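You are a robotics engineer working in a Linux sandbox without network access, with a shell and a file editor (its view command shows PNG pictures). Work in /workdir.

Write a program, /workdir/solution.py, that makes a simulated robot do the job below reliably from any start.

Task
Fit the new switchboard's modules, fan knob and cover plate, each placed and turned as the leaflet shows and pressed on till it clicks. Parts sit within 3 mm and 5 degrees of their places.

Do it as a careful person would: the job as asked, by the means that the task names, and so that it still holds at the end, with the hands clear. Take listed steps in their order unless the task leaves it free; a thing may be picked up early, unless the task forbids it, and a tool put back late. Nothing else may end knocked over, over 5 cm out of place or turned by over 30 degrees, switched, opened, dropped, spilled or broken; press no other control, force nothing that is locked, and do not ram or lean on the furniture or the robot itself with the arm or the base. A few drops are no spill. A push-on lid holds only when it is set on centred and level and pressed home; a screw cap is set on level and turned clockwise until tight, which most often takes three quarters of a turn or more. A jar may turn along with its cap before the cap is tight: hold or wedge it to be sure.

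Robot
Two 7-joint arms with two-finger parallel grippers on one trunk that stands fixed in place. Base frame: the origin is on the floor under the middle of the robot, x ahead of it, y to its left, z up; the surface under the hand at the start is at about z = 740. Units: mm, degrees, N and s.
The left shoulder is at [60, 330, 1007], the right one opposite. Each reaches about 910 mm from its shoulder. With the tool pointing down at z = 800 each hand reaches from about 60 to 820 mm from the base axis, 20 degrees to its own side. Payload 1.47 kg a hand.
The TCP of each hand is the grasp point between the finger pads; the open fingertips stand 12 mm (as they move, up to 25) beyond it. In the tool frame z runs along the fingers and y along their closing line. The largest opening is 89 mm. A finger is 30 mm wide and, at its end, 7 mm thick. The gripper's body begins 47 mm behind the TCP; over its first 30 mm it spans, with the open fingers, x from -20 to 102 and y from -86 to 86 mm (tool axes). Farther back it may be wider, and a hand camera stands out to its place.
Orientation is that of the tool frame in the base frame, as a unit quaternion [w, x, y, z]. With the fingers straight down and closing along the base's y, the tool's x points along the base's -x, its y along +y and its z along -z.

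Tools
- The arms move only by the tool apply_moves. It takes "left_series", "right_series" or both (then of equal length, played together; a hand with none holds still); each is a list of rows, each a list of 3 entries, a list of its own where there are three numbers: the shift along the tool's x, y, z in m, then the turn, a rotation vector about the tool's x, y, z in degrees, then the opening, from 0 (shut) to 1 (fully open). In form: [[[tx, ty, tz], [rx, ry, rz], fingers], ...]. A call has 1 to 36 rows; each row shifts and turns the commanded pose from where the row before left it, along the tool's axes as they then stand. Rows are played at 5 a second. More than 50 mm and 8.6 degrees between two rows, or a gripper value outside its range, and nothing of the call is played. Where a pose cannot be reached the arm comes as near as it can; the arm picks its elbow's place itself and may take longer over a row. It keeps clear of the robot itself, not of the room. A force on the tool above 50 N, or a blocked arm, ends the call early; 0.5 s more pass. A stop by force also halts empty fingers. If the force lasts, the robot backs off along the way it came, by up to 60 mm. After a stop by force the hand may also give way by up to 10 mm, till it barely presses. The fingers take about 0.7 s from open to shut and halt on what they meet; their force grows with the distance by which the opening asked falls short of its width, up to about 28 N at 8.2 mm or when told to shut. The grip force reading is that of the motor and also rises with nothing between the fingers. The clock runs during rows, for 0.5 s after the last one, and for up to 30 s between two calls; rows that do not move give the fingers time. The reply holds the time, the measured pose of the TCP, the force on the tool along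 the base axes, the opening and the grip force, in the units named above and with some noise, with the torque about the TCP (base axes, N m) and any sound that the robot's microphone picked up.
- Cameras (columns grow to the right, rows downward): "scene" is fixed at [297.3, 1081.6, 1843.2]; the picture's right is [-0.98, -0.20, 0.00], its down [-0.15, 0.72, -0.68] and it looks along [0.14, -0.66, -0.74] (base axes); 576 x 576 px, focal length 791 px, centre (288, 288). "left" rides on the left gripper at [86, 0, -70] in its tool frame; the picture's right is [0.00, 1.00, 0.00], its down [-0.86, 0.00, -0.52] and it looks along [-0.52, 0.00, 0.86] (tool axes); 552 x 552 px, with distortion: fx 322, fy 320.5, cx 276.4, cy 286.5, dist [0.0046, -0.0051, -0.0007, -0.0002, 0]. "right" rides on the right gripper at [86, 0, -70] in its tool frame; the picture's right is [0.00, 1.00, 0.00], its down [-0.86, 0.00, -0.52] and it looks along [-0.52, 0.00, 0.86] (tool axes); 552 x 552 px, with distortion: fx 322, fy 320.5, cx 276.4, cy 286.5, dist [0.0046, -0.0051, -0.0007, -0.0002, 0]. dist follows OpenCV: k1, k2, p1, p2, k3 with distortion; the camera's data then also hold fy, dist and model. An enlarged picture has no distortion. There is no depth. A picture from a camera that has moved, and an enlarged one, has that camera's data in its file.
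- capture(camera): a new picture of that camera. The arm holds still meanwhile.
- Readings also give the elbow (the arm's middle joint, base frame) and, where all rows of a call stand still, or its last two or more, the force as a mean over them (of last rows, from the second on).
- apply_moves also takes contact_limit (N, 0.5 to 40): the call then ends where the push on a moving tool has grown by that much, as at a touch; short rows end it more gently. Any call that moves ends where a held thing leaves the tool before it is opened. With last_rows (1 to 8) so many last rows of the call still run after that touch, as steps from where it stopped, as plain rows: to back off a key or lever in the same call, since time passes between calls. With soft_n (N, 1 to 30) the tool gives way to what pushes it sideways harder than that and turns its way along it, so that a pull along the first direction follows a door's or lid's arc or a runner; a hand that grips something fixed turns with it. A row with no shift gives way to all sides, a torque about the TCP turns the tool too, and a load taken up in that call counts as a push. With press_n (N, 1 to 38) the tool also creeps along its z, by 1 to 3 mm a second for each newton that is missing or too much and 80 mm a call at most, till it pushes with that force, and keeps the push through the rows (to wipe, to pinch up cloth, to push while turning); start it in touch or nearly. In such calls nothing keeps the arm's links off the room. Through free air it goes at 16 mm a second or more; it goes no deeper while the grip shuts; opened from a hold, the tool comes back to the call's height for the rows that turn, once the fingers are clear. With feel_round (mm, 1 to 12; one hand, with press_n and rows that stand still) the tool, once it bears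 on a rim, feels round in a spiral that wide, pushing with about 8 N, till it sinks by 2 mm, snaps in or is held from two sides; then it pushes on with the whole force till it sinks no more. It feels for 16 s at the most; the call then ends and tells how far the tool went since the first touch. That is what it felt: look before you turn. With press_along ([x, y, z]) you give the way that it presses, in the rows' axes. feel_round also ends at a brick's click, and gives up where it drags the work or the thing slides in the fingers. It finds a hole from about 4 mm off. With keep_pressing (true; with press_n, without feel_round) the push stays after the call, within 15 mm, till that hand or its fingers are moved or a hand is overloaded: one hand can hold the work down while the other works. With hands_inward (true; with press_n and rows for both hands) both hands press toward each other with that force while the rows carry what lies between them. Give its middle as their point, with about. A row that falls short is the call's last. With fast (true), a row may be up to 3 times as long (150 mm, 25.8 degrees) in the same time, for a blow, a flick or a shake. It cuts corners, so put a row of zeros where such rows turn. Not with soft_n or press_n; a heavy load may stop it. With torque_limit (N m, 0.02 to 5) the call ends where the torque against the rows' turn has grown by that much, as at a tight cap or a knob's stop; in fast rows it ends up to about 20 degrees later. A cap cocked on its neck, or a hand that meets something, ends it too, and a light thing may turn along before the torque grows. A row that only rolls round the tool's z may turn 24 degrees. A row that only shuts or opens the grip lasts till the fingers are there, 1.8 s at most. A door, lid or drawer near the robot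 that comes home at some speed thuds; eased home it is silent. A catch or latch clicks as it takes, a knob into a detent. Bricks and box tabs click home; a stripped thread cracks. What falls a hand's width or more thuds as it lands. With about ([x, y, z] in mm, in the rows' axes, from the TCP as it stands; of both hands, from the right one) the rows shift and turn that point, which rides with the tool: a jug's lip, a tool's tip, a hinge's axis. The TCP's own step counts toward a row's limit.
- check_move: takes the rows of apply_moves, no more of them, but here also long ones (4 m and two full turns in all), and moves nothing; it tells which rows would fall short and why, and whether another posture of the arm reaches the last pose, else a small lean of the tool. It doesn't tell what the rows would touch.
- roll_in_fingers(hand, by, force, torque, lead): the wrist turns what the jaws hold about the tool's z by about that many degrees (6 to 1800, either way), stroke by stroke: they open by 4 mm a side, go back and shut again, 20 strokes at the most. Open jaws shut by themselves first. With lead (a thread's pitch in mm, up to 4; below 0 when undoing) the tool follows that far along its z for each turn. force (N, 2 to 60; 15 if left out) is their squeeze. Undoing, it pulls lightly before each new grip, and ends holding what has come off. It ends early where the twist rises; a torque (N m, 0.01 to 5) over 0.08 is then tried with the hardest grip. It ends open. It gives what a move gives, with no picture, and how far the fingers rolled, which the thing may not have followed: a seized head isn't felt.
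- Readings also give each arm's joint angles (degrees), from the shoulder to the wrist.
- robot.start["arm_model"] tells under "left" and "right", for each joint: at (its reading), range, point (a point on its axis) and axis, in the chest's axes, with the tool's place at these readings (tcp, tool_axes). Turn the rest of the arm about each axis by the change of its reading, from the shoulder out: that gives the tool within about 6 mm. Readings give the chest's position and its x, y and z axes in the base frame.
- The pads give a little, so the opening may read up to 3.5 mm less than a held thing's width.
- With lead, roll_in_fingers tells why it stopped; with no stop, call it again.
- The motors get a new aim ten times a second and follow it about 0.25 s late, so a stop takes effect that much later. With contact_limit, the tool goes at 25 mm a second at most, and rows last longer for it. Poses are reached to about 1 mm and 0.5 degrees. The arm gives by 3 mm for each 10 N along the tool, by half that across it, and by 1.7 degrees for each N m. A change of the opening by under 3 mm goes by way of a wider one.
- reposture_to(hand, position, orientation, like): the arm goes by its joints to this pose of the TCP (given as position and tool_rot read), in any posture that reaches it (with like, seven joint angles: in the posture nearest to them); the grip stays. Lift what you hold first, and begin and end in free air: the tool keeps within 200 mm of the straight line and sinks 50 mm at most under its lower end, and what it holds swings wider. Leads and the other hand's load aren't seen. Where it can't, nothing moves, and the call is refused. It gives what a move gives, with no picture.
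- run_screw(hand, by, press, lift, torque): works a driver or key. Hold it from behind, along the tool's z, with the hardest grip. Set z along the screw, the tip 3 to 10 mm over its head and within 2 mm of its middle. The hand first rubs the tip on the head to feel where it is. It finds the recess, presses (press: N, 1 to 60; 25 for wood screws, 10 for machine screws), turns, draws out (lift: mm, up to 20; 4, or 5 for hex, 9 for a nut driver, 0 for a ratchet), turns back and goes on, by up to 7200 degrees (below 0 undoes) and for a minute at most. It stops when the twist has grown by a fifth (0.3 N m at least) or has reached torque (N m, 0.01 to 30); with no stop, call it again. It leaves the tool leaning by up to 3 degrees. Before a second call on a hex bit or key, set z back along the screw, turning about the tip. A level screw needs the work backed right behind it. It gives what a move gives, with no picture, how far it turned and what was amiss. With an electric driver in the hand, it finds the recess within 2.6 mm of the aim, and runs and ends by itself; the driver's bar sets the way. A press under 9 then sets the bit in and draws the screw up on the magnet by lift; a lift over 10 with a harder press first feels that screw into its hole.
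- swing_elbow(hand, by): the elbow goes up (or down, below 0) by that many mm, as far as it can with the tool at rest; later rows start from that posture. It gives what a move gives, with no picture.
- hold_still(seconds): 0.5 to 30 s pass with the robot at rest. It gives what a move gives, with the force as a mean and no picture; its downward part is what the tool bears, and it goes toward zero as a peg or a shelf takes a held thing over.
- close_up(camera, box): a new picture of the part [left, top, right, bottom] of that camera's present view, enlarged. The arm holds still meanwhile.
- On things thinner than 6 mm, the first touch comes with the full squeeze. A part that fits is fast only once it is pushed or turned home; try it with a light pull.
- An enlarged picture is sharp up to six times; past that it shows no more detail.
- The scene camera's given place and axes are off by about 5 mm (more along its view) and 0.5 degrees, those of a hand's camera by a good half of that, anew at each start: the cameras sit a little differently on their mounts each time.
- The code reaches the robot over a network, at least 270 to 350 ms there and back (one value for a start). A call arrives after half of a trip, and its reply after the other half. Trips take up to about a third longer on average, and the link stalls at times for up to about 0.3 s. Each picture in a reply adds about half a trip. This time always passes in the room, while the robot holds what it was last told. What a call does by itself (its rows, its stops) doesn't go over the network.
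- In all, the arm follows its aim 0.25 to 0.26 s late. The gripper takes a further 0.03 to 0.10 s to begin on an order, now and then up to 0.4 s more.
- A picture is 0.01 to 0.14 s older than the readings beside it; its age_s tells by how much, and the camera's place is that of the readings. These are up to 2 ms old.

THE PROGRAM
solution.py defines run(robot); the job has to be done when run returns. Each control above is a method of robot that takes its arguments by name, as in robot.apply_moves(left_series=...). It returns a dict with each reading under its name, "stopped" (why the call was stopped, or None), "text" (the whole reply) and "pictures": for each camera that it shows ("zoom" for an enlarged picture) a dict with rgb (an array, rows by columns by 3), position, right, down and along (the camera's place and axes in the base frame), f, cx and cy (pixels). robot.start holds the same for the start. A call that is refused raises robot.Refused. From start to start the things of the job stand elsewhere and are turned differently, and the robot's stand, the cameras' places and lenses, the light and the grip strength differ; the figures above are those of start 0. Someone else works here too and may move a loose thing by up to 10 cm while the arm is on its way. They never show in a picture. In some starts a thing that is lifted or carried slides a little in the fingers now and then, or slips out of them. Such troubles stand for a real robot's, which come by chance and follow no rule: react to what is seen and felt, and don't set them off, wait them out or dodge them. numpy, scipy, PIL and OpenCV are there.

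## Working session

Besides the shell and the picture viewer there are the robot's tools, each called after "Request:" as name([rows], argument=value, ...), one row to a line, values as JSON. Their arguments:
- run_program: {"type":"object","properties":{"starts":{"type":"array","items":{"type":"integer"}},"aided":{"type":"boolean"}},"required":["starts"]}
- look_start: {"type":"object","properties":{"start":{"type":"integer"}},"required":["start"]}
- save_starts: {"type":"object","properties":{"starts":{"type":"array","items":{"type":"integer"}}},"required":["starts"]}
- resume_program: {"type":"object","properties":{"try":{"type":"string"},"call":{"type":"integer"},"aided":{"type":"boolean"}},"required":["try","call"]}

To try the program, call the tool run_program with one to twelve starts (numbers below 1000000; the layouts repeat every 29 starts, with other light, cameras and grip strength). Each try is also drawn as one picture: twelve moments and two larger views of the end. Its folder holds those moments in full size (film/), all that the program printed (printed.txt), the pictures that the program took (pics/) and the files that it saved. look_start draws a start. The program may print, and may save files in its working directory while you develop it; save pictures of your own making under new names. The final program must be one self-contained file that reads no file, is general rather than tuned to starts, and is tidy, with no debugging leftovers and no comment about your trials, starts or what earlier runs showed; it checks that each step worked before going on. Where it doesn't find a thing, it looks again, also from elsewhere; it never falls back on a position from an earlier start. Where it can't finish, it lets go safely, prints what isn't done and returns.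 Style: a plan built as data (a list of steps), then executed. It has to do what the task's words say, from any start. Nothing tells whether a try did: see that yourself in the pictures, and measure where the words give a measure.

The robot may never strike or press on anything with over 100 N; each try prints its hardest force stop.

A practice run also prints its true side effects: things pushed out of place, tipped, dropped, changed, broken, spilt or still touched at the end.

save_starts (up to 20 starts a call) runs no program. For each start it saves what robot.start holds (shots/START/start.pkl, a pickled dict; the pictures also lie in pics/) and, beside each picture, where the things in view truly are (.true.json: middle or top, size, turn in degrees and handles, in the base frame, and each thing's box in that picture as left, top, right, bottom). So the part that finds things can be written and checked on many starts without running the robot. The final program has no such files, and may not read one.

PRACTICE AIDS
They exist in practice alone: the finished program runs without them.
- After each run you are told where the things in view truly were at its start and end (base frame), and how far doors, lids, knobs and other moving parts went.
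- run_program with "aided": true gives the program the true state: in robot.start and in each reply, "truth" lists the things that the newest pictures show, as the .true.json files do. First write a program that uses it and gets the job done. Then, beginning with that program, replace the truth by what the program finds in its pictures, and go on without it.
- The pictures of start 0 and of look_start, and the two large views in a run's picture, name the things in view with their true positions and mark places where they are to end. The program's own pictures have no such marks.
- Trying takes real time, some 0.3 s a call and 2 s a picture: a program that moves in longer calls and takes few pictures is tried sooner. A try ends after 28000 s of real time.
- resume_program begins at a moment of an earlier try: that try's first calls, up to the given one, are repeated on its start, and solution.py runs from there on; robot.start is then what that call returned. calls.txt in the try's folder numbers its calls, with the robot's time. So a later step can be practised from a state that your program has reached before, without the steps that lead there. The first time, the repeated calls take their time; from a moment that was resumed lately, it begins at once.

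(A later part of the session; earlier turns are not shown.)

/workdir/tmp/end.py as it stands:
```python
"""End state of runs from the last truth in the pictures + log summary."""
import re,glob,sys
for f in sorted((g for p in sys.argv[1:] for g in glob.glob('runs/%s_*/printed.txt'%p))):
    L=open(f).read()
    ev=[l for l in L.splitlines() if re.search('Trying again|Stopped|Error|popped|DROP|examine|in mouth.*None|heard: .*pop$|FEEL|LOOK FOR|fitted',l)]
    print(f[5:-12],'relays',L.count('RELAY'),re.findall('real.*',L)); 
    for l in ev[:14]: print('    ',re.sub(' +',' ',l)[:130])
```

```bash
cd /workdir && ls && wc -l src/*.py && ./py tmp/end.py 028 | head -150
```

```text
base.py
build.py
dev.py
dump.py
exp.py
fit.py
hooks.py
lg
mont.py
mv.py
pics
py
runs
shots
solution.py
src
start0
stitch.py
sub.py
tmp
util.py
   85 src/a_head.py
  140 src/b_shapes.py
  270 src/c_vision.py
  196 src/d_hand.py
  141 src/e_bench.py
  204 src/f_finding.py
  180 src/g_planning.py
  481 src/h_job.py
 1697 total
028_start254 relays 3 ['real 1267 s, cpu 125 s, 79 pictures']
      75 149.0 DROP rocker from [440. 73. 839.] ([439.0, 72.0, 756.0], -68.0, 0) 
      76 151.4 LOOK FOR rocker [440.1 72.8 863.9]
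     Trying again: the rocker slipped from the fingers.
      93 181.5 DROP rocker from [580. 92. 849.] ([514.0, 145.0, 751.0], 0.0, 85) 
      94 183.8 LOOK FOR rocker [579.8 92.5 873.6]
     110 209.2 examine [35, 36, 37] rocker [529.7 145.6 749.5] y3.5 t84.2 rocker w250 sh0.73 sup0.73 | err [-0.2 0.5 0.1] y3.5 tilt85
     Trying again: the rocker slipped from the fingers.
     187 357.8 DROP rocker from [495. 89. 817.] ([433.0, 75.0, 751.0], 24.0, 85) 
     188 359.4 LOOK FOR rocker [495.4 89.2 841.8]
     201 380.0 examine [47, 48, 49] rocker [418.8 69.7 749.3] y37.7 t83.4 rocker w341 sh0.48 sup0.88 | err [0.3 1.3 0.1] y13.7 tilt85
     Trying again: the rocker slipped from the fingers.
     212 412.4 DROP rocker from [429. 17. 812.] ([462.0, 50.0, 751.0], 13.0, 85) 
     213 413.9 LOOK FOR rocker [428.9 17.4 836.5]
     227 439.7 examine [54, 55, 56] rocker [446.6 46.6 749.4] y19.2 t83.0 rocker w355 sh0.53 sup0.88 | err [0.1 0.2 0.3] y6.2 tilt85
028_start255 relays 8 ['real 1629 s, cpu 300 s, 131 pictures']
     108 204.1 DROP rocker from [568. -26. 840.] ([581.0, -116.0, 755.0], -106.0, 85) 
     109 205.7 LOOK FOR rocker [568.1 -25.5 865.5]
     125 235.8 examine [38, 39, 40] rocker [ 576.4 -131.1 753.4] y-100.8 t83.2 rocker w352 sh0.84 sup0.82 | err [-0.2 0.2 0.3] y5.2 til
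     Trying again: the rocker slipped from the fingers.
     179 360.9 DROP rocker from [500. -90. 816.] ([516.0, -77.0, 760.0], 57.0, 180) 
     180 362.5 LOOK FOR rocker [499.6 -90.1 840.8]
     194 387.2 examine [49, 50, 51] None [ 553.9 -272.7 773.8] y-88.4 t165.3 rocker w-262 sh-0.80 sup0.24 | err [ 36.8 -199.6 -1.6] y-1
     206 416.4 in mouth [52, 53, 54] None None
     206 416.4 examine [52, 53, 54] None [529.9 176.5 839.9] y101.5 t171.9 rocker w26 sh0.61 sup0.34 | err [33.7 16.9 34. ] y92.5 tilt0
     Trying again: the rocker slipped from the fingers.
     263 547.4 examine [78, 79, 80] rocker [515.7 -76.9 775.3] y-123.0 t178.2 rocker w233 sh0.47 sup0.80 | err [ 0.2 0.1 -0.7] y-180.0 
     275 592.1 LOOK FOR rocker [375. -79.3 762.2]
     290 619.4 examine [85, 86, 87] rocker [ 387.5 -101.3 760.4] y-151.2 t82.7 rocker w214 sh0.64 sup0.76 | err [-0.1 -0.4 0.4] y-0.2 t
     395 832.7 DROP power from [ 522. -180. 854.] ([465.0, -291.0, 756.0], 73.0, 86) 
028_start257 relays 3 ['real 1526 s, cpu 147 s, 90 pictures']
      71 141.0 DROP rocker from [566. -54. 853.] ([553.0, -72.0, 756.0], 85.0, 0) 
      72 143.5 LOOK FOR rocker [565.9 -53.8 877.8]
     Trying again: the rocker slipped from the fingers.
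     136 278.1 DROP rocker from [669. 8. 854.] ([694.0, 63.0, 790.0], -170.0, 0) on box
     137 280.6 LOOK FOR rocker [668.8 7.8 878.6]
     155 312.9 examine [39, 40, 41] rocker [769.8 -53.6 772.7] y-0.5 t179.2 rocker w308 sh0.60 sup0.93 | err [-0.2 -0.8 0.7] y-0.5 tilt
     Trying again: the rocker slipped from the fingers.
     168 346.4 DROP rocker from [ 588. -178. 840.] ([579.0, -199.0, 760.0], -37.0, 0) 
     169 348.3 LOOK FOR rocker [ 587.5 -177.9 865.1]
     Trying again: the rocker slipped from the fingers.
     185 377.6 DROP rocker from [ 595. -163. 833.] ([583.0, -185.0, 760.0], -41.0, 0) 
     186 379.4 LOOK FOR rocker [ 594.7 -162.6 857.7]
     Trying again: the rocker slipped from the fingers.
     225 462.4 LOOK FOR rocker [688. -60. 747.]
028_start258 relays 0 ['real 807 s, cpu 103 s, 57 pictures']
     250 472.7 DROP blank from [714. -52. 885.] ([814.0, 12.0, 750.0], -144.0, 85) 
     251 475.1 LOOK FOR blank [714.3 -52.2 909.9]
     269 500.3 examine [55, 56, 57] blank [825.3 21.1 749.5] y-138.5 t85.3 blank w252 sh0.64 sup0.79 | err [-0.7 0.3 0.7] y5.5 tilt85
     Trying again: the blank slipped from the fingers.
     Trying again: there is no way to carry the blank.
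     Trying again: there is no way to carry the blank.
     Trying again: there is no way to carry the blank.
     Trying again: there is no way to carry the blank.
     Trying again: there is no way to carry the blank.
     Trying again: there is no way to carry the blank.
     Trying again: there is no way to carry the blank.
     Trying again: there is no way to carry the blank.
     Trying again: there is no way to carry the blank.
     Trying again: there is no way to carry the blank.
028_start259 relays 3 ['real 1050 s, cpu 230 s, 72 pictures']
     117 223.1 DROP rocker from [ 557. -178. 840.] ([583.0, -228.0, 766.0], -61.0, 83) 
     118 224.6 LOOK FOR rocker [ 557.1 -177.9 865.2]
     131 245.8 examine [35, 36, 37] rocker [ 569.2 -234.8 763.5] y-61.3 t82.0 rocker w270 sh0.81 sup0.79 | err [ 0.2 0.8 -0.3] y-0.3 ti
     Trying again: the rocker slipped from the fingers.
     144 283.1 DROP rocker from [614. 70. 857.] ([613.0, 92.0, 790.0], -89.0, 0) on box
     145 285.4 LOOK FOR rocker [614.1 69.8 882.3]
     163 315.0 in mouth [42, 43, 44] None None
     163 315.0 examine [42, 43, 44] None [622.6 27.4 800.2] y-172.9 t93.9 rocker w9 sh0.34 sup0.41 | err [-1.9 0.1 1.1] y-164.9 tilt95
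     Trying again: the rocker slipped from the fingers.
     178 370.2 LOOK FOR rocker [ 581. -320.7 766.5]
     191 391.6 examine [47, 48, 49] rocker [ 567.6 -297.4 764.5] y-149.6 t82.5 rocker w362 sh0.50 sup0.93 | err [-0.4 -0.1 0.6] y-0.6 t
     203 422.9 in mouth [50, 51, 52] None None
     203 422.9 examine [50, 51, 52] None [622.7 26.7 802.6] y-103.3 t93.0 rocker w69 sh0.49 sup0.43 | err [-2. -0.5 3.7] y-95.3 tilt95
     228 504.1 DROP rocker from [592. -2. 850.] ([620.0, 12.0, 798.0], -8.0, 95) on box
028_start260 relays 1 ['real 1097 s, cpu 126 s, 67 pictures']
     144 291.3 DROP rocker from [445. 129. 857.] ([443.0, 107.0, 790.0], 84.0, 1) on box
     145 292.9 LOOK FOR rocker [445. 129. 881.8]
     160 313.6 in mouth [41, 42, 43] None None
     160 313.6 examine [41, 42, 43] rocker [494.4 115.5 794.5] y80.3 t0.1 rocker w377 sh0.84 sup0.86 | err [-0.6 -0.5 0.5] y0.3 tilt0
     Trying again: the rocker slipped from the fingers.
     268 547.5 DROP power from [514. 122. 854.] ([515.0, 122.0, 804.0], 84.0, 5) on box
     269 549.3 LOOK FOR power [513.6 121.9 878.8]
     Trying again: the power slipped from the fingers.
     All parts are fitted.
028_start262 relays 7 ['real 998 s, cpu 166 s, 73 pictures']
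      74 158.3 DROP rocker from [500. 193. 839.] ([500.0, 191.0, 756.0], 95.0, 0) 
      75 161.1 LOOK FOR rocker [499.7 192.9 864.4]
     Trying again: the rocker slipped from the fingers.
      91 189.2 DROP rocker from [506. 213. 839.] ([574.0, 284.0, 756.0], 73.0, 84) 
      92 191.0 LOOK FOR rocker [505.7 213.1 864.1]
     105 212.5 examine [37, 38, 39] rocker [558.5 281.9 752.1] y46.4 t80.3 rocker w256 sh0.62 sup0.76 | err [ 0.1 -0.4 -1.2] y-26.6 til
     Trying again: the rocker slipped from the fingers.
     134 275.0 DROP rocker from [506. 158. 836.] ([456.0, 156.0, 762.0], 66.0, 83) 
     135 276.7 LOOK FOR rocker [505.6 158.1 860.6]
     148 300.7 examine [45, 46, 47] rocker [469.9 149.5 759.2] y64.1 t82.5 rocker w276 sh0.65 sup0.82 | err [-0.3 0.5 -0.7] y-1.9 tilt8
     Trying again: the rocker slipped from the fingers.
     176 371.6 DROP rocker from [494. 180. 839.] ([473.0, 186.0, 751.0], -31.0, 85) 
     177 373.3 LOOK FOR rocker [494.4 180.3 864.1]
     190 395.5 examine [53, 54, 55] rocker [460.2 194. 747.5] y-24.8 t82.5 rocker w219 sh0.56 sup0.76 | err [ 0.9 -0.1 -1.4] y6.2 tilt8
028_start263 relays 3 ['real 1041 s, cpu 177 s, 84 pictures']
      71 146.7 DROP rocker from [716. 114. 856.] ([712.0, 79.0, 804.0], -110.0, 85) on box
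      72 149.2 LOOK FOR rocker [715.8 114.1 880.8]
      87 171.6 in mouth [30, 31, 32] None None
      87 171.6 examine [30, 31, 32] rocker [710.7 94.5 801.6] y-106.2 t82.6 rocker w324 sh0.74 sup0.72 | err [-0.4 -0.3 -0.4] y3.8 tilt
     Trying again: the rocker slipped from the fingers.
     110 243.0 LOOK FOR rocker [520. 80. 764.9]
     208 419.0 DROP rocker from [462. -31. 824.] ([475.0, -56.0, 756.0], 7.0, 0) 
     209 420.8 LOOK FOR rocker [462.5 -30.8 849.1]
     Trying again: the rocker slipped from the fingers.
     226 454.7 DROP rocker from [541. -29. 852.] ([568.0, 8.0, 760.0], 174.0, 82) 
     227 457.2 LOOK FOR rocker [540.7 -29.4 877.5]
     245 491.9 examine [54, 55, 56] None [567.2 24.2 754.7] y161.2 t78.7 rocker w95 sh0.54 sup0.48 | err [ 2.2 0.9 -2.1] y-12.8 tilt82
     257 524.0 examine [57, 58, 59] None [631.8 -80.5 770.2] y-179.1 t174.4 rocker w-301 sh-0.77 sup0.17 | err [ 64.2 -90. -5.7] y6.9 t
     269 554.4 in mouth [60, 61, 62] None None
```

```bash
cd /workdir && cat src/a_head.py src/b_shapes.py
```

```text
"""Fits the switchboard's modules, fan knob and cover plate as the leaflet shows.

The hand cameras are calibrated on the box, and every thing is found by matching its shape to the
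pictures. Each part is gripped by its face, set into the mouth of its place, let go, and only then
pressed home with the fingertips: a part that clicks while it is gripped can lever others out.
Lengths are in mm and angles in degrees; a pose is a 4 x 4 matrix in the base frame.
"""
import contextlib
import copy
import functools
import itertools
import math
import re
from collections import Counter
from dataclasses import dataclass

import cv2
import numpy as np
from scipy.ndimage import map_coordinates
from scipy.optimize import least_squares
from scipy.spatial import ConvexHull
from scipy.spatial.transform import Rotation


class Trouble(Exception):
    """A step did not go as planned, but can be tried again."""


class Failure(Exception):
    """The job cannot be finished."""


# ---------------------------------------------------------------- poses

def pose(position=(0, 0, 0), yaw=0.0, pitch=0.0, roll=0.0):
    (cy, sy), (cp, sp), (cr, sr) = [(math.cos(angle), math.sin(angle)) for angle in map(math.radians, (yaw, pitch, roll))]
    return np.array([[cy * cp, cy * sp * sr - sy * cr, cy * sp * cr + sy * sr, position[0]],
                     [sy * cp, sy * sp * sr + cy * cr, sy * sp * cr - cy * sr, position[1]],
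                     [-sp, cp * sr, cp * cr, position[2]],
                     [0, 0, 0, 1]])


def nudge(change):
    """The pose of a shift (first three numbers) and a rotation vector (last three)."""
    matrix = np.eye(4)
    matrix[:3, :3] = Rotation.from_rotvec(np.array(change[3:], float), degrees=True).as_matrix()
    matrix[:3, 3] = change[:3]
    return matrix


def inverse(matrix):
    return np.linalg.inv(matrix)


def carry(matrix, points):
    return np.asarray(points, float) @ matrix[:3, :3].T + matrix[:3, 3]


def yaw_of(matrix):
    return math.degrees(math.atan2(matrix[1, 0], matrix[0, 0]))


def wrap(angle):
    return (angle + 180) % 360 - 180


def heading_vector(angle):
    return np.array([math.cos(math.radians(angle)), math.sin(math.radians(angle)), 0.0])


def apart(a, b):
    """Distance and angle between two poses."""
    turn = Rotation.from_matrix(a[:3, :3].T @ b[:3, :3]).magnitude()
    return float(np.linalg.norm(a[:3, 3] - b[:3, 3])), math.degrees(turn)


def halfway(a, b):
    change = inverse(a) @ b
    return a @ nudge(np.r_[change[:3, 3], Rotation.from_matrix(change[:3, :3]).as_rotvec(degrees=True)] / 2)


def span(limit, step):
    return np.arange(-round(limit / step), round(limit / step) + 1) * step


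# ---------------------------------------------------------------- shapes
# A shape is a list of convex solids from the bottom up. Its y axis points to the board's TOP.

class Solid:
    def __init__(self, outline, low, high, paint, slope=0.0):
        self.paint = paint
        self.flat = high - low < 0.2
        self.corners = np.array([(x, y, z) for x, y in outline for z in (low, high + slope * y)], float)
        self.planes = np.unique(ConvexHull(self.corners).equations.round(6), axis=0)

    def moved(self, matrix):
        other = Solid.__new__(Solid)
        normals = self.planes[:, :3] @ matrix[:3, :3].T
        other.paint, other.flat, other.corners = self.paint, self.flat, carry(matrix, self.corners)
        other.planes = np.column_stack([normals, self.planes[:, 3] - normals @ matrix[:3, 3]])
        return other

    def distances(self, points):
        """How far outside the points are (never more than they truly are)."""
        return (self.planes[:, :3] @ points.T + self.planes[:, 3:]).max(axis=0)


def block(width, length, low, high, paint=None, x=0.0, y=0.0, slope=0.0):
    outline = [(x + i * width / 2, y + j * length / 2) for i, j in ((-1, -1), (1, -1), (1, 1), (-1, 1))]
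    return Solid(outline, low, high, paint, slope)


def disc(diameter, low, high, paint, x=0.0, y=0.0):
    outline = [(x, y) + heading_vector(a)[:2] * diameter / 2 for a in range(0, 360, 15)]
    return Solid(outline, low, high, paint)


def placed(shape, matrix):
    return [solid.moved(matrix) for solid in shape]


def corners_of(shape):
    return np.concatenate([solid.corners for solid in shape])


PITCH, ROW, BODY, FACE, BOX_HEIGHT, TRAY_FLOOR, TRAY_RIM = 22.5, 34.5, 20.0, 28.9, 54.0, 4.0, 11.5
FIRM, GENTLE = (7, 12, 15, 18), (3, 4, 5, 7)   # a hard push on the knob levers the regulator out


@dataclass(frozen=True)
class Kind:
    shape: list          # as it is seen
    bulk: list           # as it stands in the way
    widths: tuple        # between the fingers, when they close along its x or its y
    waist: float         # the height at which they hold it
    top: float           # the height at which they press it
    let_go: tuple        # the least and the most that it may be above its seat when they let go
    presses: tuple       # the forces with which it is pressed, one after the other, till it clicks
    turns: tuple = (0,)  # yaws at which it looks and fits the same


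def module(units, paint, details, top=FACE, turns=(0,)):
    width = units * PITCH - 0.65
    shape = [block(width - 3.5, 38.8, 0, BODY + 0.3, "dark"), block(width, 44.55, BODY + 0.3, FACE, paint)] + details
    return Kind(shape, [solid for solid in shape if not solid.flat], (width, 44.55), 25.0, top, (10, 14), FIRM, turns)


def cover_frame(low, high):
    return ([block(44, 147, low, high, "gold", x=x) for x in (-90.5, 90.5)]
            + [block(225, length, low, high, "gold", y=y) for y, length in ((-65.5, 16), (0, 23), (65.5, 16))])


def dots(paint, *spots):
    return [disc(size, FACE, FACE + 0.1, paint, x, y) for x, y, size in spots]


def paddle(paint, dash):
    return [block(18.1, 39.6, FACE, 30.8, paint, slope=-0.057), block(8.9, 2.9, 32.3, 32.4, dash, y=-14.65)]


KNOB = [disc(26.2, 0, 13.5, "grey"), disc(24, 13.5, 14.9, "grey")]
KINDS = {
    "rocker": module(1, "light", paddle("light", "dark"), 31.5),
    "power": module(1, "light", paddle("red", "light"), 31.5),
    "indicator": module(1, "light", [block(14.85, 29.8, FACE, 30.9, "orange")], 31.5, (0, 180)),
    "charger": module(1, "dark", [block(6.7, 14.7, FACE, FACE + 0.1, "light"),
                                  block(4.4, 12.45, FACE + 0.1, FACE + 0.2, "blue")], turns=(0, 180)),
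    "blank": module(1, "light", [], turns=(0, 180)),
    "socket": module(2, "light", dots("dark", (0, 10.75, 7.5), (-8.5, -1, 4.7), (8.5, -1, 4.7),
                                      (-9.5, -11.55, 5.9), (9.5, -11.55, 5.9))),
    "regulator": module(2, "light", dots("red", (0, 17.9, 3.9)) + dots("dark", (12.65, -12.65, 2.3), (0, -17.9, 2.9))
                        + [disc(5.9, FACE, 38.3, "grey")]),
    "knob": Kind(KNOB + [block(2.05, 9.7, 14.9, 15, "light", y=7.35)], KNOB, (26.2, 26.2), 11.0, 15.0, (5, 8), GENTLE),
    "cover": Kind(cover_frame(7.3, 7.8), cover_frame(0, 8), (None, 23.0), 7.0, 8.0, (5, 16), FIRM, (0, 180)),
}
PARTS = [kind for kind in KINDS if kind != "cover"]


def leaflet_part(depth, paint):
    """The leaflet, which leans back from its lower edge, as far as this depth."""
    return Solid([(-210, 0), (210, 0), (210, depth), (-210, depth)], 0, 3, paint, slope=1.72)


LEAFLET = leaflet_part(155, "light")
BOX_BASE = block(290, 200, -BOX_HEIGHT, -38)
BOX_ARROW = block(44, 30, -38, -37, y=86)
BOX_HOUSING = block(222.3, 144.5, -38, -0.2, "light")


@dataclass(frozen=True)
class Step:
    """A part and its place: x and y from the middle of the box's top, z of the part's underside."""
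    kind: str
    place: tuple


def slot(kind, row, first, units=1):
    return Step(kind, ((first + units / 2 - 3) * PITCH, row * ROW, -BODY))


PLAN = [
    slot("rocker", 1, 0), slot("rocker", 1, 1), slot("rocker", 1, 2), slot("rocker", 1, 3),
    slot("regulator", 1, 4, 2),
    slot("socket", -1, 1, 2), slot("indicator", -1, 0),
    slot("power", -1, 3),
    slot("blank", -1, 5), slot("charger", -1, 4),
    Step("knob", (2 * PITCH, ROW, FACE - BODY)),
    Step("cover", (0.0, 0.0, 0.0)),
]


def standing_out(step):
    """What shows of a fitted part, in the box's frame."""
    shape = KINDS[step.kind].shape
    return placed(shape[1:] if step.place[2] < 0 else shape, pose(step.place))


def box_shape(done):
    """The box with the parts of these steps in it."""
    holes = [block(KINDS[step.kind].widths[0] - 1.95, 40.85, -0.1, 0, "dark", *step.place[:2])
             for step in PLAN if step.place[2] < 0 and step not in done]
    parts = sorted((solid for step in done for solid in standing_out(step)), key=lambda s: s.corners[:, 2].min())
    return [BOX_HOUSING, block(218.2, 140.1, -0.2, -0.1, "grey")] + holes + parts
```

```bash
cd /workdir && cat src/c_vision.py src/d_hand.py
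```

```text
# ---------------------------------------------------------------- pictures

CAMERA_ON_TOOL = np.array([[0, -0.8557, -0.5175, 86], [1, 0, 0, 0], [0, -0.5175, 0.8557, -70], [0, 0, 0, 1]])
# What a pixel counts for a paint, if it looks: light, dark, red, golden, or like the table or a tray.
GAINS = {
    "light": (1, -0.6, -1, -1, -1), "dark": (-0.6, 1, -1, -1, -0.8), "grey": (0.8, 0.8, -1, -1, -1),
    "red": (-0.3, -1, 1.3, -1, -0.3), "orange": (0, -0.8, -0.5, 0.3, 0.8), "blue": (0, 0.5, -1, -1, 1),
    "gold": (-0.2, -1, -1, 1, -1), "wood": (-0.8, -0.8, 0, 0, 0.8),
    "around": (-0.7, -0.3, -0.7, -0.7, 0), "nothing": (0, 0, 0, 0, 0),
}
# In which of a picture's tones a paint differs from what lies round it, and to which side.
CONTRASTS = {"light": (0, 1), "dark": (1, -1), "grey": (1, -1), "red": (0, -1), "orange": (0, -1),
             "blue": (0, -1), "gold": (2, 1)}


def ramp(values, low, high):
    return np.clip((values - low) / (high - low), 0, 1)


def level_grid(centre, cells, cell):
    """Points on a level square, x along its columns."""
    x, y = np.meshgrid(*[np.arange(-cells, cells + 1) * cell] * 2)
    return np.dstack([x, y, 0 * x]) + centre


class Picture:
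    def __init__(self, data, hand_pose, mount, tint, covered_by):
        """hand_pose is the tool's pose, mount and tint the camera's errors, covered_by the solids in its way."""
        self.data, self.hand_pose = data, hand_pose
        self.pose = hand_pose @ CAMERA_ON_TOOL @ nudge(mount)
        self.size = data["rgb"].shape[0]
        rgb = np.minimum(data["rgb"] * (tint.max() / tint), 255).astype(np.float32)
        red, green, blue = np.moveaxis(cv2.GaussianBlur(rgb, (0, 0), 0.8), 2, 0)
        least, most = rgb.min(axis=2), rgb.max(axis=2)
        warmth, golden = (red - blue) / (most + 8), (green - (red + blue) / 2) / (most + 10)
        self.tones = np.stack([least, most + 1.5 * (most - least), green * np.clip(1 + 8 * golden, 0.3, 2.5)])
        warm, cool = ramp(warmth, 0.11, 0.23), ramp(-warmth, 0.2, 0.33)
        ground = most[(warm + cool > 0.9) & (most > 40)]
        brightness = most / (np.median(ground) if ground.size > 5000 else 130)
        warm, cool = warm * ramp(brightness, 0.22, 0.42), cool * ramp(brightness, 0.22, 0.42)
        light, neutral = ramp(brightness, 0.52, 0.87), 1 - warm - cool
        reddish, gold = warm * ramp(-golden, 0.14, 0.22), warm * ramp(golden, 0.04, 0.08)
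        self.looks = np.dstack([neutral * light, neutral * (1 - light), reddish, gold]).astype(np.float32)
        self.ground = np.dstack([(warm - gold) * (brightness > 0.5), cool]).astype(np.float32)
        self.clear = np.ones(most.shape, np.uint8)
        self.blank_out(covered_by, margin=1)

    def blank_out(self, solids, margin):
        for solid in solids:
            hull = self.hull(solid.corners)[1].astype(np.int32)
            cv2.fillConvexPoly(self.clear, hull, 0)
            cv2.polylines(self.clear, [hull], True, 0, 2 * margin)

    def project(self, points):
        local = (np.asarray(points, float) - self.pose[:3, 3]) @ self.pose[:3, :3]
        depth = np.maximum(local[..., 2], 5)
        x, y = local[..., 0] / depth, local[..., 1] / depth
        if "dist" in self.data:
            k1, k2, p1, p2, k3 = self.data["dist"]
            r2 = np.minimum(x * x + y * y, 2)
            gain = 1 + k1 * r2 + k2 * r2 ** 2 + k3 * r2 ** 3
            x, y = x * gain + 2 * p1 * x * y + p2 * (r2 + 2 * x * x), y * gain + p1 * (r2 + 2 * y * y) + 2 * p2 * x * y
        f = self.data["f"]
        return np.stack([self.data["cx"] + f * x, self.data["cy"] + self.data.get("fy", f) * y], axis=-1)

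    def hull(self, corners):
        """The corners that make a convex solid's outline, and their pixels."""
        pixels = self.project(corners)
        order = cv2.convexHull(pixels.astype(np.float32), returnPoints=False)[:, 0]
        return corners[order], pixels[order]

    def shows(self, pixels, border=2):
        inside = ((pixels > border) & (pixels < self.size - border)).all(axis=-1)
        index = np.clip(pixels, 0, self.size - 1).astype(int)
        return inside & (self.clear[index[..., 1], index[..., 0]] > 0)

    def pixels_per_mm(self, point):
        return self.data["f"] / max(carry(inverse(self.pose), point)[2], 20)

    def onto_plane(self, points, z):
        """Where the camera sees these points on the level plane at z."""
        eye = self.pose[:3, 3]
        return eye + (points - eye) * ((z - eye[2]) / (points[..., 2:] - eye[2]))

    def from_above(self, layers, centre, cells, cell):
        """Layers of the picture on level_grid(centre, cells, cell), and where they are known."""
        pixels = self.project(level_grid(centre, cells, cell)).astype(np.float32)
        layers = cv2.GaussianBlur(layers, (0, 0), max(0.4 * cell * self.pixels_per_mm(centre), 0.3))
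        known = self.shows(pixels).astype(np.float32)
        return cv2.remap(layers, pixels - 0.5, None, cv2.INTER_LINEAR) * known[..., None], known

    def back_to_front(self, shape, at):
        from_top = (self.pose[:3, 3] - at[:3, 3]) @ at[:3, 2] > shape[0].corners[:, 2].max()
        return shape if from_top else shape[::-1]


# ---------------------------------------------------------------- matching shapes by their colours

def draw(picture, shape, at, centre, cells, cell, rim):
    """The gains of a shape as the picture would show it on level_grid(centre, cells, cell)."""
    paints = ["nothing", "around"] + [solid.paint for solid in picture.back_to_front(shape, at)]
    canvas = np.zeros((4 * cells + 2,) * 2, np.uint8)
    for number, solid in enumerate(picture.back_to_front(shape, at), 2):
        flat = (picture.onto_plane(carry(at, solid.corners), centre[2]) - centre)[:, :2] * 2 / cell + 2 * cells + 0.5
        cv2.fillConvexPoly(canvas, cv2.convexHull((flat * 16).astype(np.int32)), number, shift=4)
    grown = cv2.dilate(canvas, np.ones((2 * round(2 * rim / cell) + 1,) * 2, np.uint8))
    canvas[(grown > 0) & (canvas == 0)] = 1
    gains = np.array([GAINS[paint] for paint in paints], np.float32)[canvas]
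    return cv2.resize(gains, None, fx=0.5, fy=0.5, interpolation=cv2.INTER_AREA)


def match(pictures, guesses, centre, within, radius, cell, rim=2.0):
    """Slides each guess (label, shape, pose) over the level plane through centre.

    Returns (score in mm2, share of the highest possible score, label, pose) for each, best first.
    """
    cells, slack = math.ceil(radius / cell), math.ceil(within / cell)
    views = [picture.from_above(picture.looks, centre, cells + slack, cell) for picture in pictures]
    results = []
    for label, shape, at in guesses:
        scores = highest = 0
        for picture, (looks, known) in zip(pictures, views):
            gains = draw(picture, shape, at, centre, cells, cell, rim)
            scores += cv2.matchTemplate(looks, np.ascontiguousarray(gains[..., :4] - gains[..., 4:]), cv2.TM_CCORR)
            scores += cv2.matchTemplate(known, np.ascontiguousarray(gains[..., 4]), cv2.TM_CCORR)
            highest += gains.max(axis=2).sum()
        _, best, _, (column, row) = cv2.minMaxLoc(scores)
        shift = pose(((column - slack) * cell, (row - slack) * cell, 0))
        results.append((best * cell ** 2 / len(pictures), best / highest, label, shift @ at))
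    return sorted(results, key=lambda result: -result[0])


# ---------------------------------------------------------------- fitting shapes to edges

@dataclass
class Outline:
    """Points on a shape's visible edges, with the way out of their solid in the picture."""
    points: np.ndarray
    normals: np.ndarray
    tones: np.ndarray
    signs: np.ndarray
    solids: np.ndarray


def within_hull(pixels, hull, margin):
    sides = np.roll(hull, -1, axis=0) - hull
    normals = np.column_stack([sides[:, 1], -sides[:, 0]]) / (np.linalg.norm(sides, axis=1)[:, None] + 1e-9)
    return (pixels @ normals.T - (hull * normals).sum(axis=1)).max(axis=1) < margin


def outline(picture, shape, at, spacing=1.5, hidden_by=()):
    order = picture.back_to_front(shape, at)
    hulls = [picture.hull(carry(at, solid.corners)) for solid in order]
    others = [picture.hull(solid.corners)[1] for solid in hidden_by]
    margin = 0.6 * picture.pixels_per_mm(at[:3, 3])
    pieces = []
    for number, (solid, (corners, hull)) in enumerate(zip(order, hulls)):
        ends = np.roll(corners, -1, axis=0)
        marks = np.r_[0, np.cumsum(np.linalg.norm(ends - corners, axis=1))]
        count = max(10, int(marks[-1] / spacing))
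        along = (np.arange(count) + 0.5) * marks[-1] / count
        side = np.searchsorted(marks, along) - 1
        points = corners[side] + (ends - corners)[side] * ((along - marks[side]) / np.diff(marks)[side])[:, None]
        way = (np.roll(hull, -1, axis=0) - hull)[side]
        normals = np.column_stack([way[:, 1], -way[:, 0]]) / (np.linalg.norm(way, axis=1)[:, None] + 1e-9)
        pixels = picture.project(points)
        keep = picture.shows(pixels, 4)
        rivals = [h for n, (s, (_, h)) in enumerate(zip(order, hulls))
                  if n > number or (n < number and s.paint == solid.paint and not solid.flat and not s.flat)]
        for rival in rivals + others:
            keep &= ~within_hull(pixels + normals * margin, rival, 0.3 * margin)
        label = np.tile([*CONTRASTS[solid.paint], shape.index(solid)], (keep.sum(), 1))
        pieces.append((points[keep], normals[keep], *label.T))
    return Outline(*[np.concatenate(column) for column in zip(*pieces)])


def find_edges(picture, edges, reach):
    """For each point of an outline: the pixel of the best edge within reach, and its contrast."""
    offsets = span(reach + 2, 0.5)
    pixels = picture.project(edges.points)
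    across = edges.normals[:, ::-1] * (1, -1)
    profile = 0
    for aside in (-1.5, 0, 1.5):
        at = (pixels + aside * across)[:, None] + edges.normals[:, None] * offsets[:, None] - 0.5
        layer = np.broadcast_to(edges.tones[:, None], at.shape[:2])
        profile = profile + map_coordinates(picture.tones, [layer, at[..., 1], at[..., 0]], order=1, mode="nearest") / 3
    inner, outer, offsets = profile[:, :-6], profile[:, 6:], offsets[3:-3]
    step = edges.signs[:, None] * (inner - outer)
    contrast = step / (inner + outer + 30)
    best = (np.minimum(contrast, 0.05 + 0.3 * contrast) * np.exp(-0.5 * (offsets / reach) ** 2)).argmax(axis=1)
    each = np.arange(len(best))
    weights = np.clip(step - 0.5 * step[each, best, None], 0, None) * (abs(offsets - offsets[best, None]) <= 2.5)
    offset = (weights * offsets).sum(axis=1) / (weights.sum(axis=1) + 1e-9)
    return pixels + edges.normals * offset[:, None], np.clip(contrast[each, best], 0, None)


@dataclass
class Fit:
    pose: np.ndarray
    support: float       # share of the outline that lies on an edge in the picture
    evidence: float      # the length that does, less the length that does not


def misfits(picture, shape, at, pivot, reach, spacing, hidden_by):
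    """A row for each point of an outline: its miss, tolerance, contrast and weight, and how it moves with the pose."""
    edges, scale = outline(picture, shape, at, spacing, hidden_by), picture.pixels_per_mm(at[:3, 3])
    if len(edges.points) < 12:
        return np.zeros((0, 10))
    found, contrast = find_edges(picture, edges, max(reach * scale, 2))
    pixels = picture.project(edges.points)
    moved = [picture.project(carry(pivot @ nudge(0.1 * unit) @ inverse(pivot), edges.points)) for unit in np.eye(6)]
    miss, *slopes = [((other - pixels) * edges.normals).sum(axis=1) / scale for other in [found] + moved]
    weight = ramp(contrast, 0.02, 0.12) * [0.1 if shape[n].paint == "grey" else 1 for n in edges.solids]
    return np.column_stack([miss, np.full(len(miss), max(0.35, 0.8 / scale)), contrast, weight, 10 * np.transpose(slopes)])


def refine(pictures, shape, at, freedom, reaches, pivot=None, spacing=1.5, hidden_by=()):
    """Pulls a shape onto the pictures' edges; freedom is how far it is likely to shift and turn about pivot."""
    pivot = at if pivot is None else pivot
    stiffness = np.diag(1 / np.maximum(freedom, 1e-4) ** 2)
    total, now = np.zeros(6), at
    for reach in reaches:
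        rows = np.concatenate([misfits(picture, shape, now, pivot, reach, spacing, hidden_by) for picture in pictures])
        if not len(rows):
            return Fit(at, 0.0, 0.0)
        (misses, tolerance, contrast, trust), slopes = rows[:, :4].T, rows[:, 4:]
        change = np.zeros(6)
        for width in np.geomspace(np.maximum(reach, tolerance), np.maximum(reach / 4, tolerance / 2), 6):
            weights = trust / (1 + ((misses - slopes @ change) / width) ** 2) ** 2 / (3 * tolerance ** 2)
            normal = slopes.T @ (slopes * weights[:, None]) + stiffness
            change = np.linalg.solve(normal, slopes.T @ (weights * misses) - stiffness @ total)
        total += change
        now = pivot @ nudge(total) @ inverse(pivot) @ at
    held = (abs(misses - slopes @ change) < 1.5 * tolerance) & (contrast > 0.04)
    return Fit(now, held.mean(), (2 * held - 1).sum() * spacing / len(pictures))


def contrast_across(tones, edges, pixels, distance):
    """How much the tones differ, the right way round, at this distance to either side of an outline."""
    inner, outer = [np.clip(pixels + side * distance * edges.normals, 0, tones.shape[1] - 1).astype(int) for side in (-1, 1)]
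    inner, outer = [tones[edges.tones, index[..., 1], index[..., 0]] for index in (inner, outer)]
    return edges.signs * (inner - outer) / (inner + outer + 30)


def marks_seen(picture, shape, at):
    """From -1 if the marks printed on a shape are missing, to 1 if they are all there."""
    edges = outline(picture, shape, at, 1.0)
    contrast = contrast_across(picture.tones, edges, picture.project(edges.points), 0.9 * picture.pixels_per_mm(at[:3, 3]))
    votes = [2 * ramp(value, 0.02, 0.08) - 1 for value, number in zip(contrast, edges.solids) if shape[number].flat]
    return sum(votes) / max(len(votes), 15)


def scan(picture, shape, at, ranges, grain, pivot=None, spacing=2.5, hidden_by=()):
    """Tries all shifts and turns about pivot in ranges; returns the pose whose outline meets the most edges."""
    pivot = at if pivot is None else pivot
    edges = outline(picture, shape, at, spacing, hidden_by)
    if len(edges.points) < 12:
        return at
    blur = max(0.5 * grain * picture.pixels_per_mm(at[:3, 3]), 0.7)
    tones = np.stack([cv2.GaussianBlur(tone, (0, 0), blur) for tone in picture.tones])
    local = carry(inverse(pivot), edges.points)
    shifts = np.array(list(itertools.product(*ranges[:3])), float)
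    changes, scores = [], []
    for turn in itertools.product(*ranges[3:]):
        pixels = picture.project(carry(pivot, carry(nudge((0, 0, 0, *turn)), local) + shifts[:, None]))
        scores.append((np.clip(contrast_across(tones, edges, pixels, blur), -0.05, 0.15) * picture.shows(pixels)).mean(axis=1))
        changes.append(np.column_stack([shifts, np.tile(turn, (len(shifts), 1))]))
    return pivot @ nudge(np.concatenate(changes)[np.concatenate(scores).argmax()]) @ inverse(pivot) @ at


# ---------------------------------------------------------------- a hand
# An aim is (x, y, z, heading, lean): the camera's side of the hand faces the heading, and the fingers
# lean toward it about their closing line.

FULL_OPENING, ARM_LENGTH, WRIST_BACK, WRIST_ASIDE = 88.7, 648.8, 247.0, 76.0
PALM = block(64, 124, -70, -46)
EASY_POSTURE = [0, -30, 0, 135, 0, 60, 0]


def tool_pose(aim):
    return pose(aim[:3], aim[3], -aim[4], 180)


def raised(aim, by):
    return np.array(aim, float) + (0, 0, by, 0, 0)


def fingertip(gap):
    """How far the fingertips stand beyond the TCP; they swing on links 55 mm long."""
    return math.sqrt(55 ** 2 - (35.5 - (FULL_OPENING - gap) / 2) ** 2) - 29.85


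def finger_solids(gap):
    tip = fingertip(gap)
    return [block(31, thickness, tip - start - 30, tip - start, "dark", y=side * (gap + thickness) / 2)
            for side in (-1, 1) for start, thickness in ((0, 8), (22, 18), (50, 42))]


def between(start, end, step, turn):
    """The aims on the straight way from start to end, without start."""
    change = np.asarray(end, float) - start
    count = max(1, math.ceil(np.linalg.norm(change[:3]) / step), math.ceil(np.linalg.norm(change[3:]) / turn))
    return [start + change * (n + 1) / count for n in range(count)]


class Hand:
    def __init__(self, robot, side, heard):
        """heard counts the sounds."""
        self.robot, self.side, self.heard, self.reply = robot, side, heard, robot.start
        model = robot.start["arm_model"][side]
        self.shoulder = np.add(model["point"][0], robot.start["chest position"])
        self.opening = min(self.gap, FULL_OPENING)
        self.mount, self.tint, self.camera_shifts = np.zeros(6), np.ones(3), []
        self.commanded, self.parked = self.measured, False
        wound = -model["at"][6] * np.dot(model["axis"][6], np.array(model["tool_axes"])[2])
        self.aim = self.aim_of(self.commanded, self.bearing(self.commanded[:3, 3]) + wound)

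    @property
    def gap(self):
        return self.reply[self.side + "_finger_gap"]

    @property
    def measured(self):
        w, x, y, z = self.reply[self.side + "_tool_rot"]
        matrix = pose(self.reply[self.side + "_position"])
        matrix[:3, :3] = Rotation.from_quat([x, y, z, w]).as_matrix()
        return matrix

    @property
    def strain(self):
        """How far the joints that roll stand from where the arm moves most freely."""
        return abs(np.subtract(self.reply[self.side + "_joint angles"], EASY_POSTURE)[[0, 2, 4]]).max()

    @staticmethod
    def aim_of(matrix, near_heading):
        heading = math.degrees(math.atan2(matrix[0, 1], -matrix[1, 1]))
        lean = math.degrees(math.atan2(matrix[2, 0], -matrix[2, 2]))
        return np.r_[matrix[:3, 3], near_heading + wrap(heading - near_heading), lean]

    def bearing(self, point):
        return math.degrees(math.atan2(point[1] - self.shoulder[1], point[0] - self.shoulder[0]))

    def twist(self, aim):
        """How far the wrist is turned from the middle of its range."""
        return wrap(aim[3] - self.bearing(carry(tool_pose(aim), (0, 0, -WRIST_BACK))))

    def unwound(self, aim):
        """The same aim, with its heading counted the way that the wrist can turn."""
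        aim = np.array(aim, float)
        aim[3] = self.bearing(carry(tool_pose(aim), (0, 0, -WRIST_BACK))) + self.twist(aim)
        return aim

    def spare_reach(self, aim):
        x, y, z = carry(inverse(tool_pose(aim)), self.shoulder)
        return ARM_LENGTH - math.hypot(z + WRIST_BACK, math.hypot(x, y) - WRIST_ASIDE)

    def comfortable(self, aim, spare):
        """Is the aim well within the arm's reach, not too close in, and away from the wrist's stop?"""
        wrist = carry(tool_pose(aim), (0, 0, -WRIST_BACK))
        return self.spare_reach(aim) > spare and wrist[0] > 230 and abs(self.twist(aim)) < 150

    def rows(self, aims):
        rows, last = [], self.commanded
        for aim in aims:
            change, last = inverse(last) @ tool_pose(aim), tool_pose(aim)
            turn = Rotation.from_matrix(change[:3, :3]).as_rotvec(degrees=True)
            rows.append([(change[:3, 3] / 1000).tolist(), turn.tolist(), float(self.opening / FULL_OPENING)])
        return rows

    def can_follow(self, waypoints):
        """Asks the robot whether the arm gets through these aims."""
        aims = []
        for waypoint in waypoints:
            aims += between(aims[-1] if aims else self.aim, waypoint, 1000, 45)
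        try:
            reply = self.listen(self.robot.check_move(**{self.side + "_series": self.rows(aims[:36])}))
        except self.robot.Refused:
            return False
        return "would fall short" not in reply["text"]

    def listen(self, reply):
        self.heard.update(re.findall("snap|pop", " ".join(re.findall("^heard.*", reply["text"], re.MULTILINE))))
        return reply

    def play(self, rows, **options):
        self.reply = self.listen(self.robot.apply_moves(**{self.side + "_series": rows}, **options))

    def move(self, *waypoints, step=44.0, touch=None):
        """Goes through the aims; with touch, only until it pushes with that force. True if it got there."""
        aims = []
        for waypoint in waypoints:
            aims += between(aims[-1] if aims else self.aim, waypoint, step, 6.8)
        for first in range(0, len(aims), 36):
            some = aims[first:first + 36]
            self.play(self.rows(some), **({"contact_limit": touch} if touch else {}))
            off, turned = apart(tool_pose(some[-1]), self.measured)
            if self.reply["stopped"] or off > 10 or turned > 3:
                self.take_stock()
                return False
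            # Rows are relative, so their errors add up: the next move makes up for half of what is missed.
            self.aim, self.commanded = some[-1], halfway(tool_pose(some[-1]), self.measured)
        return True

    def feel_round(self, width, force):
        """Bears down on what the fingertips touch, and rubs it round till it sinks."""
        down = self.commanded[:3, :3].T @ (0, 0, -1)
        self.play(self.rows([self.aim] * 3), press_n=force, press_along=down.tolist(), feel_round=width)
        self.take_stock()

    def settle(self):
        """Makes up for what the hand has missed its aim by, sideways."""
        for _ in range(2):
            if np.linalg.norm(self.measured[:2, 3] - self.aim[:2]) > 1.1:
                self.move(self.aim)

    def take_stock(self):
        """The hand's aim is where it stands."""
        self.commanded = self.measured
        self.aim = self.unwound(self.aim_of(self.commanded, 0))

    def unwind(self):
        with contextlib.suppress(self.robot.Refused):
            self.reply = self.listen(self.robot.reposture_to(
                hand=self.side, position=self.reply[self.side + "_position"],
                orientation=self.reply[self.side + "_tool_rot"], like=EASY_POSTURE))
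            self.take_stock()

    def holds(self, width):
        return -4.5 < self.gap - width < 2

    def open_to(self, opening):
        self.opening = min(opening, FULL_OPENING)
        self.play([[[0, 0, 0], [0, 0, 0], float(self.opening / FULL_OPENING)]])

    def picture(self, data):
        camera = pose(data["position"])
        camera[:3, :3] = Rotation.from_matrix(np.column_stack([data["right"], data["down"], data["along"]])).as_matrix()
        hand_pose = camera @ inverse(CAMERA_ON_TOOL)
        # The camera's place is finer than the TCP's reading, but is given with an offset of its own.
        if len(self.camera_shifts) < 6:
            self.camera_shifts.append(hand_pose[:3, 3] - self.measured[:3, 3])
        hand_pose[:3, 3] -= np.mean(self.camera_shifts, axis=0)
        return Picture(data, hand_pose, self.mount, self.tint, placed(finger_solids(self.gap) + [PALM], hand_pose))

    def look(self):
        return self.picture(self.listen(self.robot.capture(camera=self.side))["pictures"][self.side])

    def view_from(self, matrix):
        """The camera's pose, with the tool at this pose."""
        return matrix @ CAMERA_ON_TOOL @ nudge(self.mount)

    def pixel_of(self, point, matrix):
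        x, y, z = carry(inverse(self.view_from(matrix)), point)
        lens, z = self.robot.start["pictures"][self.side], max(z, 5)
        return np.array([lens["cx"] + lens["f"] * x / z, lens["cy"] + lens["f"] * y / z]), lens["f"] / z

    def look_at(self, point, radius):
        """An enlarged picture of what lies within radius of a point."""
        size = self.robot.start["pictures"][self.side]["rgb"].shape[0]
        pixel, scale = self.pixel_of(point, self.measured)
        half = float(np.clip(radius * scale, size / 12, size / 2 - 1))
        u, v = np.clip(pixel, half, size - half).tolist()
        reply = self.listen(self.robot.close_up(camera=self.side, box=[u - half, v - half, u + half, v + half]))
        return self.picture(reply["pictures"]["zoom"])
```

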